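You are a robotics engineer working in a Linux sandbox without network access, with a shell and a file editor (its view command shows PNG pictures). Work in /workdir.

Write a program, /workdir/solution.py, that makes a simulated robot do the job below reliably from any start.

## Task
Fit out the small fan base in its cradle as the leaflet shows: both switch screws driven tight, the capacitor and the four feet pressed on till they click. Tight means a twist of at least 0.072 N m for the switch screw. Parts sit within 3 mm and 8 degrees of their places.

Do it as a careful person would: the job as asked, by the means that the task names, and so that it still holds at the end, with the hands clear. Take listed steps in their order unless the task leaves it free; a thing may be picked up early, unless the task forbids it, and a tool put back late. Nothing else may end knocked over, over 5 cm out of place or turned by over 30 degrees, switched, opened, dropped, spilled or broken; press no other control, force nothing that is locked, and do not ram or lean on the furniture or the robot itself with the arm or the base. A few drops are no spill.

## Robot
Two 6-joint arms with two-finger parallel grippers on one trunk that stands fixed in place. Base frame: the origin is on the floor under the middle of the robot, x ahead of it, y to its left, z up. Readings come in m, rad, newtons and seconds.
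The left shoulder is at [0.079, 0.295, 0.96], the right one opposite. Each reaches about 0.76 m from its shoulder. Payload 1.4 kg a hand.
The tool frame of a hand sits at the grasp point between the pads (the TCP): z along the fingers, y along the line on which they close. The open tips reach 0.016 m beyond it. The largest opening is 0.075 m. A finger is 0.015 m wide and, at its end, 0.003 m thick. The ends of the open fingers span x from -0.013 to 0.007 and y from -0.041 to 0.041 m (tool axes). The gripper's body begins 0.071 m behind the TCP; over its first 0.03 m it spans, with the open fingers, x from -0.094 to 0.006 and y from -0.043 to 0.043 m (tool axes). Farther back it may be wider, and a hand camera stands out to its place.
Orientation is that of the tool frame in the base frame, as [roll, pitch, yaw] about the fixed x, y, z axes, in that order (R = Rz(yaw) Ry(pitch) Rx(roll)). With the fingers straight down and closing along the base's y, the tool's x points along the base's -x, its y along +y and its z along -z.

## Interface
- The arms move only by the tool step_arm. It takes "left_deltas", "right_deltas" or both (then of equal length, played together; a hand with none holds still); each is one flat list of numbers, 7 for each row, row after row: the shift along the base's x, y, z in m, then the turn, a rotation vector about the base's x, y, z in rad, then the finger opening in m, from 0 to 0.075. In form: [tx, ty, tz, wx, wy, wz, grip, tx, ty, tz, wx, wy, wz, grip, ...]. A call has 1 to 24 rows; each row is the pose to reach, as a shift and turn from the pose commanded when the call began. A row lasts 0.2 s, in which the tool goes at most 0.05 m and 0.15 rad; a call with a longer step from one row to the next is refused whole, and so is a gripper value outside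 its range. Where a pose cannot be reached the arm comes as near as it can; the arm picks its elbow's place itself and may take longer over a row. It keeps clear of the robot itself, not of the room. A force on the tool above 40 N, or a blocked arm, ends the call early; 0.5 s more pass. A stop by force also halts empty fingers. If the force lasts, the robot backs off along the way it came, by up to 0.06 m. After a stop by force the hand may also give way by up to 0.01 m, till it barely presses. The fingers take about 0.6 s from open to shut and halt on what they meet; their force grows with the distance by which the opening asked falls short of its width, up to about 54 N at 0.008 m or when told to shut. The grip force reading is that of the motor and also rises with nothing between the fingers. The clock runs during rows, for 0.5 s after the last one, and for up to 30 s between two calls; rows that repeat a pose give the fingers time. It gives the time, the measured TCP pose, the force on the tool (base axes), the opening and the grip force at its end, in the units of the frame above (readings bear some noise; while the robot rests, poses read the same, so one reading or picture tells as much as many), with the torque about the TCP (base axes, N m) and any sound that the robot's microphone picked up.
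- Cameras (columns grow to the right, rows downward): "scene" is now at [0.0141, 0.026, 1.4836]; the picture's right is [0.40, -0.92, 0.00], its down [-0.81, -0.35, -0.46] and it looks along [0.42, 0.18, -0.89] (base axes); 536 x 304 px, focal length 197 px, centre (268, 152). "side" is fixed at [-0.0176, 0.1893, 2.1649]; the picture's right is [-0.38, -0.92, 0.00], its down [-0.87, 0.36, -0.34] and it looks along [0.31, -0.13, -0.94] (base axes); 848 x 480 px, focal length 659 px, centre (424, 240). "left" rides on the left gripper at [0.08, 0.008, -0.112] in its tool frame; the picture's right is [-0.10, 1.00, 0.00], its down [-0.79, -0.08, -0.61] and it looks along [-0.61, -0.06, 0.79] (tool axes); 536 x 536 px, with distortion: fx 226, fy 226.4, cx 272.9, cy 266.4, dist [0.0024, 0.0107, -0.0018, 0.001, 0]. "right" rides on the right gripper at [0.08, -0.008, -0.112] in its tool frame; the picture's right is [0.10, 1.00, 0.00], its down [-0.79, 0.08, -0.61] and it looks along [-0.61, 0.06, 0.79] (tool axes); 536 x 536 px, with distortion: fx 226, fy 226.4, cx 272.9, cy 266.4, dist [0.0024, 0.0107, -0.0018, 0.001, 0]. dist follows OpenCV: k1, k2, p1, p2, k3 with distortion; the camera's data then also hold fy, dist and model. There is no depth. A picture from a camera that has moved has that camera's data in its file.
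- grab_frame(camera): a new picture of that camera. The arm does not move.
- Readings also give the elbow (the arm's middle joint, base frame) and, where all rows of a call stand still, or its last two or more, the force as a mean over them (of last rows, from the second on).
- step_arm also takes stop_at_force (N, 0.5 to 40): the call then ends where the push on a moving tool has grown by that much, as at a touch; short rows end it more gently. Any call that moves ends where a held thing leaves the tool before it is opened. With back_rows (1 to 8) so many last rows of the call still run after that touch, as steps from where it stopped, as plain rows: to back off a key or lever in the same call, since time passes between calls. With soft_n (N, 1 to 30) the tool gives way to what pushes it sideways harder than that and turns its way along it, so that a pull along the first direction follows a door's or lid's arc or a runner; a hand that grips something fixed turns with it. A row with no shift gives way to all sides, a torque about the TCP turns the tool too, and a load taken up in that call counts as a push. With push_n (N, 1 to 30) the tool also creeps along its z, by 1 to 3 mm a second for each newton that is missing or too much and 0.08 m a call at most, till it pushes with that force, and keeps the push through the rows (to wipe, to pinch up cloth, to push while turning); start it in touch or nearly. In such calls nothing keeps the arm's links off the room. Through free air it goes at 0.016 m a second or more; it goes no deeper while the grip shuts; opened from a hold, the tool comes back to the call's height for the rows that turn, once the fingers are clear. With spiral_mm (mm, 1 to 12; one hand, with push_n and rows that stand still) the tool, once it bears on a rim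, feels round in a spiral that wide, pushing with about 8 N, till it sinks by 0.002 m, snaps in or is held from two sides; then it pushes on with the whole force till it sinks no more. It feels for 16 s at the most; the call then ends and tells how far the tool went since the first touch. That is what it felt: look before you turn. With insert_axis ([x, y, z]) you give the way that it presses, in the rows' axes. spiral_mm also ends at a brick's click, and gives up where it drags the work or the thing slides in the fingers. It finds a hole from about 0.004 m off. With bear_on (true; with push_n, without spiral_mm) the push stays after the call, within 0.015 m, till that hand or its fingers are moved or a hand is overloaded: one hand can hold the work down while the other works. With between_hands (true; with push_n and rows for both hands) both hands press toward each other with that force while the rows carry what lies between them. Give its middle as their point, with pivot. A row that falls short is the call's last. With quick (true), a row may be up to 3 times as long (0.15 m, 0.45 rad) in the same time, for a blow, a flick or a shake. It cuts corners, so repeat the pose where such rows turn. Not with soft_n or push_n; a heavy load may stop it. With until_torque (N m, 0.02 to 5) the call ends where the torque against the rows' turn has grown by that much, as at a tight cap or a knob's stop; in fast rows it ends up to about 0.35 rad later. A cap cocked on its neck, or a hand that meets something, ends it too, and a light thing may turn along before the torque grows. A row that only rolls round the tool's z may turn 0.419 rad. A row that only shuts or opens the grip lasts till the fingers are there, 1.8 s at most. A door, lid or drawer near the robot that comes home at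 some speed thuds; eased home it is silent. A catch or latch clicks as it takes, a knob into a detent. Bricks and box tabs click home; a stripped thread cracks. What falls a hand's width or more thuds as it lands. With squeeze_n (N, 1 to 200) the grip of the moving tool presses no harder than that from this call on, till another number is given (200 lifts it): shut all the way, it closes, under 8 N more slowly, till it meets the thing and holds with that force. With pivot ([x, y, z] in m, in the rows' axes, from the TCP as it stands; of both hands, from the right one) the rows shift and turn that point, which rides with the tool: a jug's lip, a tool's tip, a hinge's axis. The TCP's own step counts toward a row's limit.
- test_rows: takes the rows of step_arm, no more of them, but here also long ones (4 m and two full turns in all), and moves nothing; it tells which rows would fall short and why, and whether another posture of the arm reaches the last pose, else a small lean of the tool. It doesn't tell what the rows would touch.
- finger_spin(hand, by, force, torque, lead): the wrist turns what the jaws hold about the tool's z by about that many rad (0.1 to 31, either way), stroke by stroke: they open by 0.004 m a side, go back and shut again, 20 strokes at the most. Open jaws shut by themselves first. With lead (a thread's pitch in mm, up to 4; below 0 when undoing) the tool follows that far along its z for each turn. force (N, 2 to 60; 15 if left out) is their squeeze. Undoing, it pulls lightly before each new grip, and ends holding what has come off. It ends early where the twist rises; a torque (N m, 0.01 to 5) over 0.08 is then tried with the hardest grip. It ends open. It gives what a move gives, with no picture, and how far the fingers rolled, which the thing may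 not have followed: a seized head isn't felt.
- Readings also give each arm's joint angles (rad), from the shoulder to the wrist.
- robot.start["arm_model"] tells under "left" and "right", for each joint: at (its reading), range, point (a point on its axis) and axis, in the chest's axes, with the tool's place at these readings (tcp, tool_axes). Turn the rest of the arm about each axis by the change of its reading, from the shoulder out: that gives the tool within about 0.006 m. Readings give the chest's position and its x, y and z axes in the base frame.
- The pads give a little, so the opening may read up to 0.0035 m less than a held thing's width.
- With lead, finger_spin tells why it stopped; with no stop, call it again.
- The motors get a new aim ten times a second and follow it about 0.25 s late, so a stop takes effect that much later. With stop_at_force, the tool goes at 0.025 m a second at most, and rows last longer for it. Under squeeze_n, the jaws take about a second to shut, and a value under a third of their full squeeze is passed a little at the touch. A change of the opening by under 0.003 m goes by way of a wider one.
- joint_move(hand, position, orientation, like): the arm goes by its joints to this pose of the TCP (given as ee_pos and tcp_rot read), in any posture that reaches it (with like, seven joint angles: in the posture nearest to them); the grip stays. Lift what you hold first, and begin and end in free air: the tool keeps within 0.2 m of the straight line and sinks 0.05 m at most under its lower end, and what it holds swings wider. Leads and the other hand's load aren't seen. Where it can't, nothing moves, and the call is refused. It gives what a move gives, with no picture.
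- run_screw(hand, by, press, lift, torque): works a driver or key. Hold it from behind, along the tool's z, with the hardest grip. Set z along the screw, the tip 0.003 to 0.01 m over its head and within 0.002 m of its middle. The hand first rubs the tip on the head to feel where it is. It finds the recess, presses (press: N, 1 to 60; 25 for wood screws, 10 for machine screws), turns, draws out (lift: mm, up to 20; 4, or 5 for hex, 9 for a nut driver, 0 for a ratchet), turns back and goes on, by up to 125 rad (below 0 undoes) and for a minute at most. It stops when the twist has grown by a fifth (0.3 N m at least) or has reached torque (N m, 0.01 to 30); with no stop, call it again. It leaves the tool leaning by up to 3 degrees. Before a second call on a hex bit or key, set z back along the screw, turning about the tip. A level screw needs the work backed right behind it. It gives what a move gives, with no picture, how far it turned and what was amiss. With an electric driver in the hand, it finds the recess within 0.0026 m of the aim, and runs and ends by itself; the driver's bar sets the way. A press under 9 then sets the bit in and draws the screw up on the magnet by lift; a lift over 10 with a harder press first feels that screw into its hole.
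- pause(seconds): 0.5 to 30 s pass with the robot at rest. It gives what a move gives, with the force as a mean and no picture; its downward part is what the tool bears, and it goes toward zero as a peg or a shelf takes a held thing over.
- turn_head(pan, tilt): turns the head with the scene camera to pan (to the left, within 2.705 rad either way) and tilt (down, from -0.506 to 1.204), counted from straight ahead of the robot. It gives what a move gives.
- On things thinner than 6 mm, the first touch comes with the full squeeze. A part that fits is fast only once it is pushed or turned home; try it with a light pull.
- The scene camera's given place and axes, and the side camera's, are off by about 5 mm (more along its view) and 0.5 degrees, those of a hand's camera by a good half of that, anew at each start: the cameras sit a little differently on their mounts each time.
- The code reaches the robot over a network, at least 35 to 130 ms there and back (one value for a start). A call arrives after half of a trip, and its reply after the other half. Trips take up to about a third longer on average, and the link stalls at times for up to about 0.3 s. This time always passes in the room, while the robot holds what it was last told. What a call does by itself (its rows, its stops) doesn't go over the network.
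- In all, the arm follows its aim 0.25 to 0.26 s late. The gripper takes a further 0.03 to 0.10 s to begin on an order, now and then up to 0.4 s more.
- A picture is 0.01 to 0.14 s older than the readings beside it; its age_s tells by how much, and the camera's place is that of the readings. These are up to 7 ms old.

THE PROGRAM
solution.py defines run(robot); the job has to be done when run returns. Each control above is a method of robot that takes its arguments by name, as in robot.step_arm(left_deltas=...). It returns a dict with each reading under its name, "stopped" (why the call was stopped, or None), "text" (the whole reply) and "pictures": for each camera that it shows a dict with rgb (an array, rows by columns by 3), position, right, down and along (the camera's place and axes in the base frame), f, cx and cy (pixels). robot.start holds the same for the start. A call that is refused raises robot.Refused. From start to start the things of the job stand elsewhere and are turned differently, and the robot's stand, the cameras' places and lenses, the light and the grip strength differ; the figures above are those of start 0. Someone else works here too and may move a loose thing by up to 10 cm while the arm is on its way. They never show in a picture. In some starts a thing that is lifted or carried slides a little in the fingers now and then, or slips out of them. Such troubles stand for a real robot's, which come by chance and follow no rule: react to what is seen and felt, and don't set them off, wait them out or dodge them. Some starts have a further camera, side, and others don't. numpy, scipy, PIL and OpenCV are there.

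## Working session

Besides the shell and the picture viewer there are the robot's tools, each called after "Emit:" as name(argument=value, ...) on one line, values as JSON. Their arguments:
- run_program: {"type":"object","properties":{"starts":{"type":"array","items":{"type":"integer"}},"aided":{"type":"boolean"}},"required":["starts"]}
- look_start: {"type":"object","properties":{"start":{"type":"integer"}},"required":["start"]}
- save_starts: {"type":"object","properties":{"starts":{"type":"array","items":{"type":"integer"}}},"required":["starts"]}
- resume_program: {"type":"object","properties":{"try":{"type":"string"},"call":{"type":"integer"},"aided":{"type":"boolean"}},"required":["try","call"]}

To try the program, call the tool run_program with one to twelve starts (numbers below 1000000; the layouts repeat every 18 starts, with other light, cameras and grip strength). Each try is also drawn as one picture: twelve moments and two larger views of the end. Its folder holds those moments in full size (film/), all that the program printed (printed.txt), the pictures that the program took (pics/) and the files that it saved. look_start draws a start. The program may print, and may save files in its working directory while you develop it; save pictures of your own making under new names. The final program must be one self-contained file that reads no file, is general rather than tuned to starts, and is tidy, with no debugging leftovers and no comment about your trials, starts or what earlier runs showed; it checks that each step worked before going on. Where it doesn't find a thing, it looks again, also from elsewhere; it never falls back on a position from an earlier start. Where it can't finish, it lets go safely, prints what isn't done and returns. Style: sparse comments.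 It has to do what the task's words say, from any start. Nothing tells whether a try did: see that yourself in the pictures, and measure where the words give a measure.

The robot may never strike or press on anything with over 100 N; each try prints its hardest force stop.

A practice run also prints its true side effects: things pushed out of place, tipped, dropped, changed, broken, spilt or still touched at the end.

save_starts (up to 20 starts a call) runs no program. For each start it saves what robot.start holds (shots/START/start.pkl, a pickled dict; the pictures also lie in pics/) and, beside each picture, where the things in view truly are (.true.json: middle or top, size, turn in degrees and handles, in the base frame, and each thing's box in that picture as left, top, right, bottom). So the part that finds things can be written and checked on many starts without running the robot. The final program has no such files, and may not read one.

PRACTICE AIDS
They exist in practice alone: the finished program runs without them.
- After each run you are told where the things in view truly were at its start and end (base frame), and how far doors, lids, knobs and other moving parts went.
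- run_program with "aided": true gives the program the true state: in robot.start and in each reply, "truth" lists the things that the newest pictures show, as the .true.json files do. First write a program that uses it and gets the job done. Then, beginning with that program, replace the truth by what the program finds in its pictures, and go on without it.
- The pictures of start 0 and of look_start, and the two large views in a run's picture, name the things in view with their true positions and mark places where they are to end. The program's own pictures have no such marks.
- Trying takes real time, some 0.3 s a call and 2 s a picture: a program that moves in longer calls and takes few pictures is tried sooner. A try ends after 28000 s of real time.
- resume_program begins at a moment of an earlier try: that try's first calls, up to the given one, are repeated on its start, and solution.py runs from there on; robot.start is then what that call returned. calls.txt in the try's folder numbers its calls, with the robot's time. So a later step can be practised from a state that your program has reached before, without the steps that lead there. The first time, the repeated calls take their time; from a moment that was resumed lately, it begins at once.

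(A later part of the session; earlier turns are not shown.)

View /workdir/tmp/sheet.png

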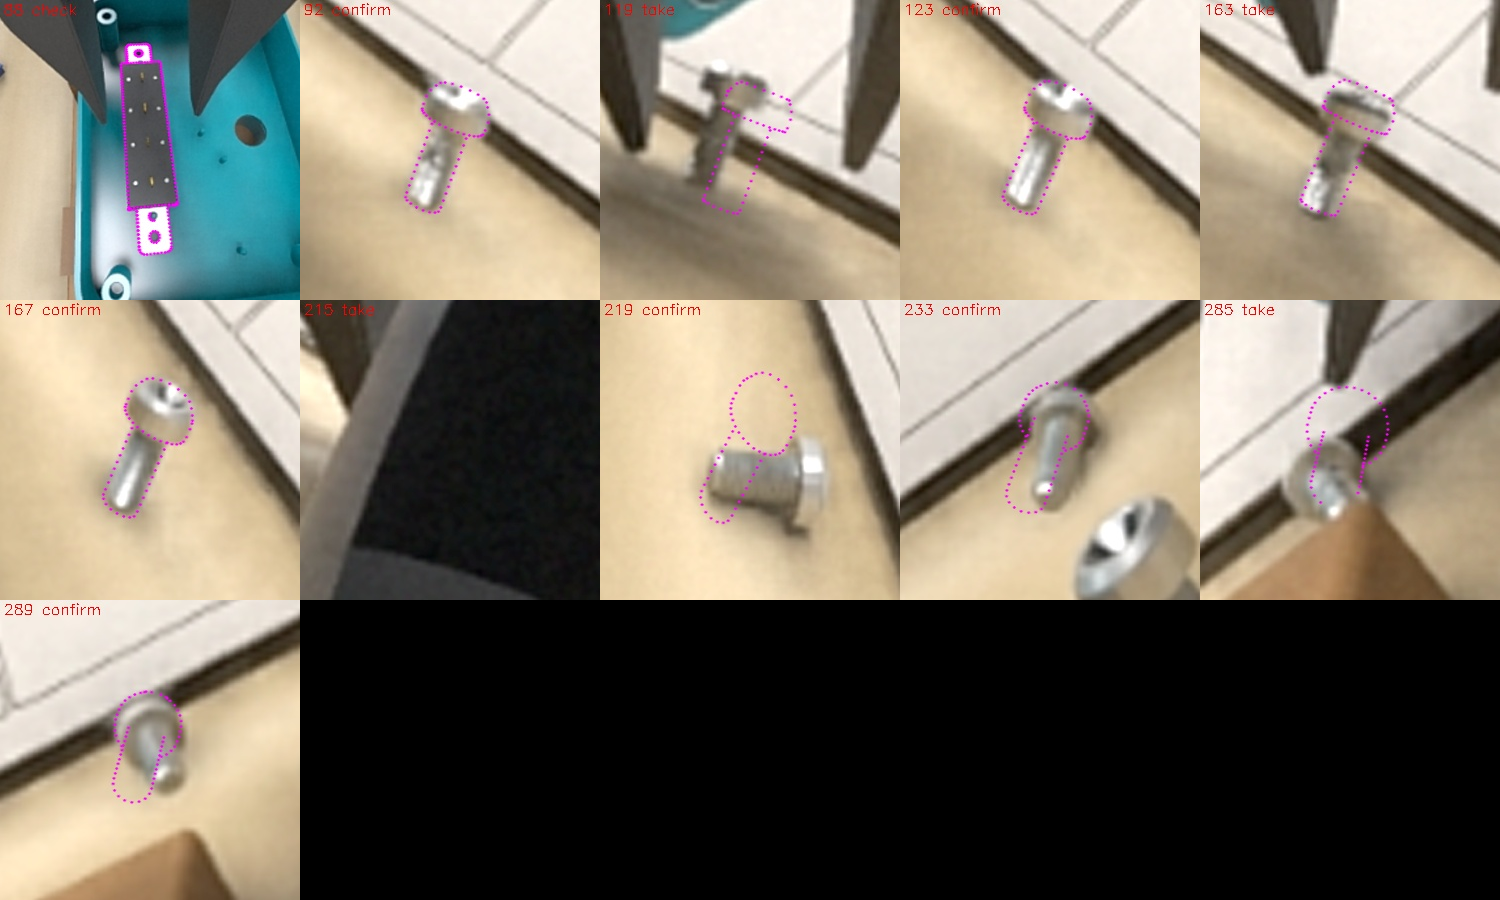

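```bash
cd /workdir; wc src/*.py; cat src/arm.py src/world.py
```

```text
   265   1874  14233 src/arm.py
    31     89   1691 src/devarm.py
   125    902   8130 src/devlog.py
   340   2298  17907 src/find.py
    55    408   2498 src/hand.py
   472   2789  22413 src/handle.py
    29     71    805 src/job.py
   138    659   4545 src/kin.py
    85    798   5535 src/kinds.py
   115    668   4772 src/parts.py
   207   1719  12004 src/plan.py
   360   2441  19566 src/screw.py
   160   1102   7609 src/see.py
   107    727   5176 src/shape.py
   219   1430  11349 src/world.py
  2708  17975 138233 total


# ---------------------------------------------------------------- the arms

FRICTION, SAG = np.array([[9, 32, 18, 16, 16, 12], [0, -4, -4, 0.5, 0, 0]]) * 1e-3
# a short pulse of the aim moves a joint by GAIN times what the pulse has beyond BREAKAWAY
GAIN, BREAKAWAY = np.array([0.8, 0.68, 0.62, 0.54, 0.6, 0.62]), np.array([12, 28, 16, 11, 14.5, 12.5]) * 1e-3
SCATTER = np.array([2.5, 2, 4, 2, 1.3, 1.5]) * 1e-3
STIFFNESS = np.array([80, 80, 80, 40, 10, 10.0])
LOWEST, HIGHEST = np.array([-9, -9, 0.42, -9, -9, -9]), np.array([9, 9, 2.55, 9, 9, 9])
OPEN = 0.075


class Trouble(Exception):
    pass


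class Dropped(Trouble):
    pass


class Blocked(Trouble):
    pass


def gravity_torque(chain, F):
    tau = np.zeros(6)
    at = np.array([apply(M, p) for M, p in zip(F, chain.P)])
    ax = np.array([M[:3, :3] @ a for M, a in zip(F, chain.A)])
    masses = ((1, chain.P[1] + (0, 0, 0.13), 1.47), (2, chain.P[2] + (-0.05, 0, 0.12), 0.98), (3, chain.P[3] + (0, 0, 0.04), 0.47),
              (4, chain.wrist, 0.4), (5, apply(chain.home, (-0.04, 0, -0.09)), 0.6))
    for i, p, m in masses:
        lever = apply(F[i], p) - at[:i + 1]
        tau[:i + 1] += 9.81 * m * (ax[:i + 1, 1] * lever[:, 0] - ax[:i + 1, 0] * lever[:, 1])
    return tau


class Arm:
    # errors: joint zeros, sag, gear play, the shoulder's place, the camera's place (6 each)
    USUAL = np.r_[[0] * 6, 0, 0.5, 1.5, 3.5, 3.5, 0, -2.6, -1.8, -0.5, -0.8, -2, -1.4, [0] * 12] * 1e-3
    SPREAD = np.r_[8, 12, 12, 50, 25, 45, 0.1, 0.5, 1, 2, 4, 0.1, 0.4, [0.8] * 5, 2, 2, 2, 2, 2, 0.1, 3, 3, 3, 5, 5, 5] * 1e-3

    def __init__(self, robot, name):
        self.robot, self.name, self.chain = robot, name, Chain(robot.start, name)
        self.side, self.root = self.chain.side, self.chain.P[0]
        self.note(robot.start)
        self.lens = inv(self.chain.fk(self.q)) @ View(robot.start['pictures'][name]).told
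        self.errors, self.sure = self.USUAL.copy(), None
        self.sent, self.grip = self.chain.fk(self.q), min(self.gap, OPEN)
        self.play, self.fix, self.load, self.clicks = np.zeros(6), np.eye(4), None, 0
        self.tint, self.tint_doubt, self.dbg = np.array([0.12, -0.23]), 0.4, []
        elbow, wrist = self.chain.P[2:4]
        self.forearm = pose(rot(EY * math.atan2(*(wrist - elbow)[::2])), elbow)

    def note(self, reply):
        """The pose is read more finely than the joints, but says little about a nearly straight elbow: use both."""
        q = np.array(reply[self.name + '_joint angles'])[[0, 1, 3, 4, 5, 6]]
        T, R = self.chain.fk(q), Rotation.from_euler('xyz', reply[self.name + '_tcp_rot']).as_matrix()
        weight = np.repeat([12, 2], 3)
        J = self.chain.jacobian(q) * weight[:, None]
        left = np.r_[reply[self.name + '_ee_pos'] - T[:3, 3], rotvec(R @ T[:3, :3].T)] * weight
        self.q = q + np.linalg.solve(J.T @ J + np.eye(6), J.T @ left)
        self.gap, self.reply = reply[self.name + '_finger_gap'], reply

    # where the hand truly is

    def links(self, q, play, tau=None):
        e = self.errors
        tau = gravity_torque(self.chain, self.chain.frames(q)) if tau is None else tau
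        stand = pose(None, self.root) @ twist(e[18:24]) @ pose(None, -self.root)
        return stand, q + e[:6] + e[6:12] * tau + e[12:18] * play

    def tool(self, q=None):
        stand, true = self.links(self.q, self.play) if q is None else self.links(q, 0)
        return self.fix @ stand @ self.chain.fk(true)

    def mount(self):
        return self.lens @ twist(self.errors[24:])

    def reach(self, tools):
        """For the tool's poses the true joint angles, and the room left to the limits."""
        true, room = self.chain.ik(pose(None, self.root) @ inv(self.fix @ pose(None, self.root) @ twist(self.errors[18:24])) @ tools)
        q = true - self.errors[:6]
        limits = np.minimum(q - np.maximum(self.chain.lo + FRICTION, LOWEST), np.minimum(self.chain.hi - FRICTION, HIGHEST) - q)
        return true, np.minimum(limits.min(-1), np.where(room < 0, room, 9))

    def solve(self, T):
        """The readings at which the tool is at T, and the room left."""
        true, room = self.reach(T)
        return 2 * true - self.links(true, 0)[1], room

    def measure_mount(self, views):
        """The fingers in the pictures tell how the camera sits on the hand."""
        bare = [copy.copy(v) for v in views]
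        for v in bare:
            v.T, v.hiders = self.lens, []
        fit = fit_edges([finger_outline(v.gap / MM) for v in bare], np.eye(4), bare, Arm.SPREAD[24:], (12, 10, 8, 6, 4, 3, 2, 1.5, 1.5))
        if fit.share > 0.5:
            blur = 9 * np.linalg.inv(fit.info + np.eye(6) * 1e2) + np.diag([0.25e-3] * 3 + [1e-3] * 3) ** 2
            A = adjoint(self.lens)
            self.sure = untwist(inv(self.lens) @ inv(fit.T) @ self.lens), A.T @ np.linalg.inv(blur) @ A

    def balls(self, gap=None):
        hand = hand_balls(round((self.grip if gap is None else gap) / MM), self.side)
        if self.load is None:
            return hand
        pts = apply(self.load.held, self.load.shape.skin)
        return np.vstack([hand, np.c_[pts, np.zeros(len(pts))]])

    def solids(self):
        tool = self.tool()
        parts = [(hand_shape(round(self.gap / MM)), tool), (CAMERA, tool @ self.lens), (FOREARM, self.chain.frames(self.q)[2] @ self.forearm)]
        return parts + ([(self.load.shape, tool @ self.load.held)] if self.load else [])

    # moving

    def send(self, aims, grip=None, **options):
        """One row for each of these motor aims, and more where a step would be too long."""
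        self.grip = self.grip if grip is None else float(np.clip(grip, 0, OPEN))
        far = 2.8 if options.get('quick') else 0.95
        poses, last = [], self.sent
        for q in aims:
            T = self.chain.fk(np.clip(q, np.maximum(self.chain.lo + 0.003, LOWEST - 0.13), self.chain.hi - 0.003))
            d = untwist(inv(last) @ T)
            n = max(1, math.ceil(max(np.linalg.norm(d[:3]) / 0.05, np.linalg.norm(d[3:]) / 0.15) / far))
            poses += [between(last, T, k / n) for k in range(1, n + 1)]
            last = T
        while poses:
            rows = [np.r_[T[:3, 3] - self.sent[:3, 3], rotvec(T[:3, :3] @ self.sent[:3, :3].T), self.grip] for T in poses[:24]]
            n = next((i for i, r in enumerate(rows) if np.linalg.norm(r[3:6]) > 2.8), len(rows))
            self.note(self.robot.step_arm(**{self.name + '_deltas': np.ravel(rows[:n]).tolist()}, **options))
            self.sent, poses = poses[n - 1], poses[n:]
            self.clicks += 'snap' in self.reply['text']
            if self.reply['stopped']:
                self.sent, poses = self.chain.fk(self.q), []
            if self.load and self.gap < 0.002:
                raise Dropped('the %s has slipped out' % self.load.name)

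    def friction(self, q):
        return FRICTION + (0, 0.0028 * (abs(gravity_torque(self.chain, self.chain.frames(q))[1]) - 10), 0, 0, 0, 0)

    def ease(self, q, force=(0, 0, 0), at=None):
        """The motor aim that leaves the joints at ease at q, while the tool presses with this force."""
        force = force(q) if callable(force) else force
        lever = np.zeros(3) if at is None else apply(pose(self.chain.fk(q)[:3, :3]), at)
        wrench = np.r_[force, np.cross(lever, force)] + (0, 0, 9.81 * self.load.kind.mass if self.load else 0, 0, 0, 0)
        return q + self.chain.jacobian(q).T @ wrench / STIFFNESS + SAG

    def follow(self, path, grip=None, pace=1.0, force=(0, 0, 0), at=None, **options):
        """Along the joint path, with the friction made up for."""
        aims, last = [], self.q
        for q in path:
            d = untwist(inv(self.chain.fk(last)) @ self.chain.fk(q))
            n = max(1, math.ceil(max(np.linalg.norm(d[:3]) / 0.04, np.linalg.norm(d[3:]) / 0.125, abs(q - last).max() / 0.16) / pace))
            for k in range(1, n + 1):
                self.play = np.clip(self.play + (q - last) / n / 0.003, -1, 1)
                step = last + (q - last) * k / n
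                aims.append(self.ease(step, force, at) + 0.9 * self.friction(step) * self.play * np.clip(abs(q - last) / 0.004, 0, 1))
            last = q
        self.send(aims + aims[-1:], grip, **options)
        d = untwist(inv(self.chain.fk(last)) @ self.chain.fk(self.q))
        return not self.reply['stopped'] and np.linalg.norm(d[:3]) < 0.025 and np.linalg.norm(d[3:]) < 0.1

    def shake(self, path, strength, force=(0, 0, 0), at=None):
        """Along the joint path while the motors rock to and fro, which frees the joints from their friction."""
        knots = np.linspace(0, len(strength) - 1, len(path))
        middle = [self.ease(np.array([np.interp(k, knots, column) for column in np.array(path).T]), force, at) for k in range(len(strength))]
        rock = self.friction(self.q) * (1, 1, -1, 1, 1, 1)
        self.play = np.zeros(6)
        self.send([q + rock * s * (-1) ** i for i, (q, s) in enumerate(zip(middle, strength)) for _ in (0, 1)] + middle[-1:], quick=True)

    def dip(self, depth, force=0.0, at=None):
        """Lower the tool by the shoulder alone, on an arc that the other joints' friction keeps exact."""
        ease, step = self.ease(self.q, -EZ * force, at), -depth / self.chain.jacobian(self.q)[2, 1]
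        self.play[1] = np.sign(step)
        aim = ease + np.eye(6)[1] * (step + 1.1 * self.friction(self.q)[1] * np.sign(step))
        self.send([(ease + aim) / 2, aim, aim])

    def pulse(self, step, more=0):
        """Move some joints by a small step, while friction keeps the others where they are."""
        before, ease = self.q, self.ease(self.q)
        kick = np.sign(step) * (BREAKAWAY + self.friction(self.q) - FRICTION + more) + step / GAIN
        self.send([ease + kick] * 2 + [ease + step], quick=True)
        self.play = np.clip(self.play + (self.q - before) / 0.003, -1, 1)

    def settle(self, goal, weights, offset=0, tries=10):
        """Pulse the joints that serve best, till the tool's weighted error (shift and turn, base axes) is under 1.
        goal gives the wanted pose anew after each pulse, as the play in the gears shows only in pictures."""
        more, errors = np.zeros((2, 6)), []
        for turn in range(tries + 1):
            T, tool = goal(), self.tool()
            error = weights @ np.r_[(T - tool)[:3, 3], rotvec(T[:3, :3] @ tool[:3, :3].T)] + offset
            errors.append(np.linalg.norm(error))
            if errors[-1] < 1 or turn == tries or turn > 3 and min(errors[-4:]) > max(2.5, 0.9 * errors[-5]):
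                return errors[-1]
            J, best = weights @ self.chain.jacobian(self.q + self.errors[:6]), (np.inf, None)
            risk = 0.02 + 0.15 * np.sum((J * SCATTER) ** 2, 0)
            for chosen in list(itertools.product((0, 1), repeat=6))[1:]:
                A = J * chosen
                step = np.linalg.solve(A.T @ A + np.eye(6) * 300, A.T @ error)
                cost = np.sum((error - J @ step) ** 2) + 300 * step @ step + np.dot(chosen, np.minimum(risk, 0.7))
                best = min(best, (cost, step), key=lambda b: b[0])
            step, before = best[1] / max(1, abs(best[1]).max() / 0.025), self.q
            way = (step > 0).astype(int), np.arange(6)
            self.pulse(step, more[way])
            more[way] += np.clip((step - self.q + before) * np.sign(step) * 0.6, -0.003, 0.004)
            self.dbg.append((step, self.q - before, error))

    def fingers(self, grip, **options):
        self.send([self.ease(self.q)] * 2, grip, **options)

    def anchor(self):
        """Make the commanded pose known again."""
        T = self.chain.fk(self.q)
        like = list(self.reply[self.name + '_joint angles'])
        turn = Rotation.from_matrix(T[:3, :3]).as_euler('xyz').tolist()
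        try:
            self.note(self.robot.joint_move(hand=self.name, position=T[:3, 3].tolist(), orientation=turn, like=like))
        except self.robot.Refused:
            pass
        self.sent = T


class Rig:
    """Learns the arms' errors and the base's place from every picture that shows the base."""

    def __init__(self, arms, base):
        self.arms, self.base, self.sightings = arms, base, []

    def add(self, view, fit):
        tau = gravity_torque(view.arm.chain, view.arm.chain.frames(view.q))
        blur = 4 * np.linalg.inv(fit.info + np.eye(6) * 1e2) + np.diag([0.25e-3] * 3 + [0.6e-3] * 3) ** 2
        self.sightings.append((view.arm, view.q, view.play, tau, inv(view.T) @ fit.T, blur))
        for _ in range(3 if len(self.sightings) < 16 else 1):
            self.improve()

    def improve(self):
        H, b = np.diag(np.r_[[Arm.SPREAD[k % 30] ** -2 for k in range(60)], 1e2, 1e2, 1e1]), np.zeros(63)
        for i, arm in enumerate(self.arms):
            own = slice(30 * i, 30 * i + 30)
            b[own] = (arm.USUAL - arm.errors) / arm.SPREAD ** 2
            if arm.sure is not None:
                lens = slice(30 * i + 24, 30 * i + 30)
                H[lens, lens] += arm.sure[1]
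                b[lens] += arm.sure[1] @ (arm.sure[0] - arm.errors[24:])
        back = inv(self.base)
        for arm, q, play, tau, seen, blur in self.sightings:
            stand, true = arm.links(q, play, tau)
            F = [back @ stand @ M for M in arm.chain.frames(true)]
            camera = F[-1] @ arm.chain.home @ arm.mount()
            ax = np.array([M[:3, :3] @ a for M, a in zip(F, arm.chain.A)])
            joints = np.c_[np.cross([apply(M, p) for M, p in zip(F, arm.chain.P)], ax), ax].T
            J, k = np.zeros((6, 63)), 30 * self.arms.index(arm)
            J[:, k:k + 30] = np.hstack([joints, joints * tau, joints * play, adjoint(back @ pose(None, arm.root)), adjoint(camera)])
            J[:, 60:] = -np.eye(6)[:, [0, 1, 5]]
            r = untwist(camera @ seen)
            W = np.linalg.inv(blur + joints @ joints.T * 1e-3 ** 2)
            if sum(s[0] is arm for s in self.sightings) > 3:
                W = W / max(1, r @ W @ r / 20) ** 0.8
            H += J.T @ W @ J
            b -= J.T @ W @ r
        x = np.linalg.solve(H, b)
        for i, arm in enumerate(self.arms):
            arm.errors = arm.errors + x[30 * i:30 * i + 30]
        self.base = self.base @ flat(x[60], x[61], 0, x[62])


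# ---------------------------------------------------------------- the bench

TRUNK = Shape().prism(rect(300, 400, 0, (-20, 0)), 0, 1600, edges='')
for _y in (-300, 300):
    TRUNK.prism(disc(130, (60, _y), 8), 800, 1010, edges='')
TRUNK.done()
LEAFLET = Shape().prism(rect(300, 520, 0, (310, 0)), 0, 260, rect(120, 520, 0, (400, 0)), edges='').done()


class Thing:
    """T: its pose while it lies somewhere. held: its pose in the tool frame while a hand has it."""

    def __init__(self, name, T, rest):
        self.name, self.kind, self.shape = name, KINDS[name], KINDS[name].shape
        self.T, self.held, self.rest, self.fitted, self.misses = T, None, rest, False, []

    @property
    def at(self):
        return apply(self.T, self.kind.middle)


class Bench:
    """What is known to stand where, and the ways round it."""

    def __init__(self, robot):
        self.robot = robot
        self.arms = [Arm(robot, name) for name in HANDS]
        self.rig, self.things, self.ceiling, self.clutter = None, [], TABLE + 0.16, None
        self.rng, self.learning = np.random.default_rng(0), True

    @property
    def base(self):
        return self.rig.base

    def other(self, arm):
        return self.arms[arm is self.arms[0]]

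    def solids(self):
        fixed = [(shape, self.base) for shape in (BASE, CRADLE, LEAFLET)] if self.rig else []
        return fixed + [(t.shape, t.T) for t in self.things if t.T is not None]

    def room(self, arm, tools, balls=None, but=None, alone=False):
        """For each of the tool's poses the least distance of the hand from everything else."""
        tools, balls = np.reshape(tools, (-1, 4, 4)), arm.balls() if balls is None else balls
        if len(tools) > 120:
            return np.concatenate([self.room(arm, tools[k:k + 120], balls, but, alone) for k in range(0, len(tools), 120)])
        pts = (balls[:, :3] @ tools[:, :3, :3].transpose(0, 2, 1) + tools[:, None, :3, 3]).reshape(-1, 3)
        r = np.tile(balls[:, 3], len(tools))
        d = pts[:, 2] - self.ceiling
        solids = [(shape, T) for shape, T in self.solids() if but is None or T is not but.T] + [(TRUNK, np.eye(4))]
        if not alone:
            other = self.other(arm)
            solids += other.solids()
        low, high = pts.min(0), pts.max(0)
        for shape, T in solids:
            middle, within = apply(T, shape.ball[:3]), shape.ball[3] + 0.04
            if np.linalg.norm(middle - middle.clip(low, high)) < within + 0.05:
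                near = np.nonzero(np.einsum('ij,ij->i', pts - middle, pts - middle) < (within + r) ** 2)[0]
                if len(near):
                    d[near] = np.minimum(d[near], shape.depth(apply(inv(T), pts[near])))
        if self.clutter is not None:
            near = pts[:, 2] - r < TABLE + 0.09
            d[near] = np.minimum(d[near], self.clutter.distance(pts[near]))
        return (d - r).reshape(len(tools), -1).min(1)

    def free(self, arm, a, b, margin):
        n = int(abs(b - a).max() / 0.06) + 3
        s = np.linspace(0, 1, n)
        room = self.room(arm, [arm.tool(a + k * (b - a)) for k in s])
        way = np.linalg.norm((arm.tool(a) - arm.tool(b))[:3, 3]) + 0.1 * abs(b - a).max()
        slope = 0.3 * way * (abs(b - a)[[0, 4, 5]].max() > 0.02)
        return (room >= np.minimum(margin, np.minimum(room[0] + slope * s, room[-1] + slope * (1 - s)) - 0.002)).all()

    def raised(self, arm, q, rise):
        T = arm.tool(q)
        inward = unit(np.r_[arm.root[:2] - T[:2, 3], 0])
        for pull in (0, 0.15, 0.3, 0.6):
            up, room = arm.solve(shifted(T, (EZ + inward * pull) * rise))
            if room > 0:
                return up
        return q

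    def route(self, arm, goal, margin=0.025):
        rises = sorted(((a, b) for a in (0, 0.04, 0.08, 0.14) for b in (0, 0.04, 0.08, 0.14)), key=sum)
        for hub in (False, True):
            for a, b in rises:
                way = [self.raised(arm, arm.q, a)] * (a > 0) + [self.raised(arm, goal, b)] * (b > 0) + [goal]
                if hub:
                    middle = (arm.q + goal) / 2
                    way.insert(int(a > 0), np.r_[middle[0], 0.25, 1.3, 1.3, middle[4:]])
                if all(self.free(arm, p, q, margin) for p, q in zip([arm.q] + way, way)):
                    return way
        return None

    def travel(self, arm, goal, grip=None, may_clear=True):
        arm.grip = arm.grip if grip is None else grip
        for _ in range(2):
            way = self.route(arm, goal)
            if way is None and may_clear:
                self.park(self.other(arm))
            for margin in (0.025, 0.012, 0.004):
                way = way or self.route(arm, goal, margin)
            if way is None:
                return False
            arrived = arm.follow(way)
            arm.fix = np.eye(4)
            if arrived:
                return True
            say('not arrived', (arm.q - goal) * 1e3)
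            arm.anchor()
        return False

    def go(self, arm, goal, grip=None):
        if not self.travel(arm, goal, grip):
            raise Blocked('the %s arm does not get where it is sent' % arm.name)

    def park(self, arm):
        away = np.array([0.95 * arm.side * arm.chain.A[0, 2], -0.1, 1.55, 1.2, math.pi / 2, 0])
        if abs(arm.q - away).max() > 0.1:
            self.travel(arm, away, may_clear=False)

    # looking

    def outlooks(self, arm, target, distance, spin=None, tilt=None, thing=None):
        """Postures from which the arm's camera sees the point (and past all but the thing), the best first."""
        n, u = 2500, self.rng.uniform
        heading = math.atan2(*(target - arm.root)[1::-1]) + u(-0.5, 0.5, n) * (spin is None)
        turn = u(-2.2, 2.2, n) if spin is None else spin + u(-0.3, 0.3, n)
        lean = u(-0.3, 1.0, n) if tilt is None else tilt + u(-0.15, 0.15, n)
        R = Rotation.from_euler('ZYZ', np.c_[heading, -lean, turn]).as_matrix() @ DOWN
        aside, far = u(-0.4, 0.4, n), distance / u(0.4, 1, n)
        ray = np.einsum('nij,nj->ni', R, np.c_[u(-0.42, -0.12, n), aside, np.ones(n)])
        ray /= np.linalg.norm(ray, axis=1)[:, None]
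        eyes, tools = target - ray * far[:, None], np.tile(np.eye(4), (n, 1, 1))
        tools[:, :3, :3], tools[:, :3, 3] = R, eyes - R @ arm.lens[:3, 3]
        q, room = arm.reach(tools)
        ok = np.nonzero((room > 0.05) & (ray[:, 2] < -0.3))[0]
        cost = far / distance / -ray[:, 2] + aside ** 2 + 0.08 * abs(q - arm.q).max(1)
        ok = ok[np.argsort(cost[ok])][:400]
        if len(ok):
            ok = ok[self.room(arm, tools[ok]) > 0.03][:100]
        if thing is not None:
            pts = apply(thing.T, thing.shape.skin[::2])
            walls = [(shape, inv(T)) for shape, T in self.solids() if T is not thing.T]
            hid = {k: np.any([shape.blocks(apply(back, pts), apply(back, eyes[k])) for shape, back in walls], 0).mean() for k in ok[:40]}
            ok = sorted(hid, key=lambda k: cost[k] + 5 * hid[k])
        return [arm.solve(tools[k])[0] for k in ok[:12]]

    def face(self, arm, target, distance, **how):
        for q in self.outlooks(arm, np.asarray(target), distance, **how):
            if self.route(arm, q) is not None and self.travel(arm, q):
                return True
        return False

    def look_at(self, arm, target, distance, **how):
        return self.look(arm) if self.face(arm, target, distance, **how) else None

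    def dress(self, view):
        """Work out where the camera was, by the joints and by the base in the picture, and what may hide things from it."""
        arm = view.arm
        stand, true = arm.links(view.q, view.play)
        tool = stand @ arm.chain.fk(true)
        view.fix = view.earlier
        if view.seen is not None:
            A = adjoint(pose(None, -tool[:3, 3]) @ self.base)
            stiff = A.T @ np.diag(1 / np.square([0.003] * 3 + [0.008] * 3)) @ A
            now, before = (untwist(inv(self.base) @ T) for T in (tool @ arm.mount() @ view.seen, inv(view.earlier) @ self.base))
            x = np.linalg.solve(view.info / 4 + 3 * stiff, view.info / 4 @ now + 2 * stiff @ before)
            view.fix = self.base @ inv(self.base @ twist(x))
        view.tool = view.fix @ tool
        view.T = view.tool @ arm.mount()
        view.hiders = [(hand_shape(round(view.gap / MM)), view.tool, 0.0012), (hand_shape(round(view.beside[1] / MM)), view.beside[0], 0.003)]
        view.hiders += [(t.shape, t.T, -0.0003 if t.name == 'plate' else 0.0008) for t in self.things if t.T is not None]
        view.load = view.tool @ arm.load.held if arm.load else None
        if arm.load:
            view.hiders.append((arm.load.shape, view.load, 0.0012))

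    def look(self, arm):
        view = View(self.robot.grab_frame(camera=arm.name)['pictures'][arm.name])
        view.arm, view.q, view.play, view.gap, view.earlier = arm, arm.q, arm.play, arm.gap, arm.fix
        view.beside, view.seen, view.share = (self.other(arm).tool(), self.other(arm).gap), None, 0.0
        self.dress(view)
        if len(view.visible(BASE, self.base)) > (150 if self.learning else 60):
            known = sum(s[0] is arm for s in self.rig.sightings) > 3
            fit = fit_edges(BASE, self.base, [view], [0.006] * 3 + [0.02] * 3, (5, 4, 3, 2, 1.5, 1.5)) if known else None
            if fit is None or fit.share < 0.6:
                search = (42, (-0.1, -0.05, 0, 0.05, 0.1)) if self.learning else (15,)
                guess = view.T @ inv(swing_to_match(BASE, self.base, view, *search)) @ self.base
                other = fit_edges(BASE, guess, [view], [0.02] * 3 + [0.1] * 3, (10, 8, 6, 5, 4, 3, 2, 2, 1.5, 1.5)) if self.learning else \
                    fit_edges(BASE, guess, [view], [0.006] * 3 + [0.02] * 3, (6, 5, 4, 3, 2, 1.5, 1.5), self.base)
                fit = other if fit is None or other.share > fit.share + 0.1 else fit
            view.share = fit.share
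            if fit.share > 0.5:
                view.seen, view.info = inv(view.T) @ fit.T, fit.info
                if self.learning:
                    self.rig.add(view, fit)
                self.dress(view)
        arm.fix = view.fix
        view.hiders += [(BASE, self.base, 0), (CRADLE, self.base, 0)]
        return view

    def find_base(self):
        pan, tilt = self.robot.start['head pan, tilt']
        for turn in (0, 0.4, -0.4, 0.8, -0.8):
            self.robot.turn_head(pan=pan + turn, tilt=tilt)
            view = View(self.robot.grab_frame(camera='scene')['pictures']['scene'])
            hsv = cv2.cvtColor(view.rgb, cv2.COLOR_RGB2HSV)
            teal = (abs(hsv[..., 0] - 92.0) < 9) & (hsv[..., 1] > 90) & (hsv[..., 2] > 30)
            outlines = cv2.findContours(teal.astype(np.uint8), cv2.RETR_EXTERNAL, cv2.CHAIN_APPROX_NONE)[0]
            for outline in sorted(outlines, key=cv2.contourArea, reverse=True)[:3]:
                middle, size, angle = cv2.minAreaRect(view.on_level(outline[:, 0], TABLE + 0.075)[:, :2].astype(np.float32))
                if 0.13 < min(size) < 0.2 and 0.18 < max(size) < 0.25:
                    yaw = math.radians(angle + 90 * (size[0] > size[1]))
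                    yaw += math.pi * (np.dot(middle, (math.cos(yaw), math.sin(yaw))) < 0)
                    self.rig = Rig(self.arms, flat(*middle, TABLE, yaw))
                    return
        raise Trouble('the fan base is not in sight')
```

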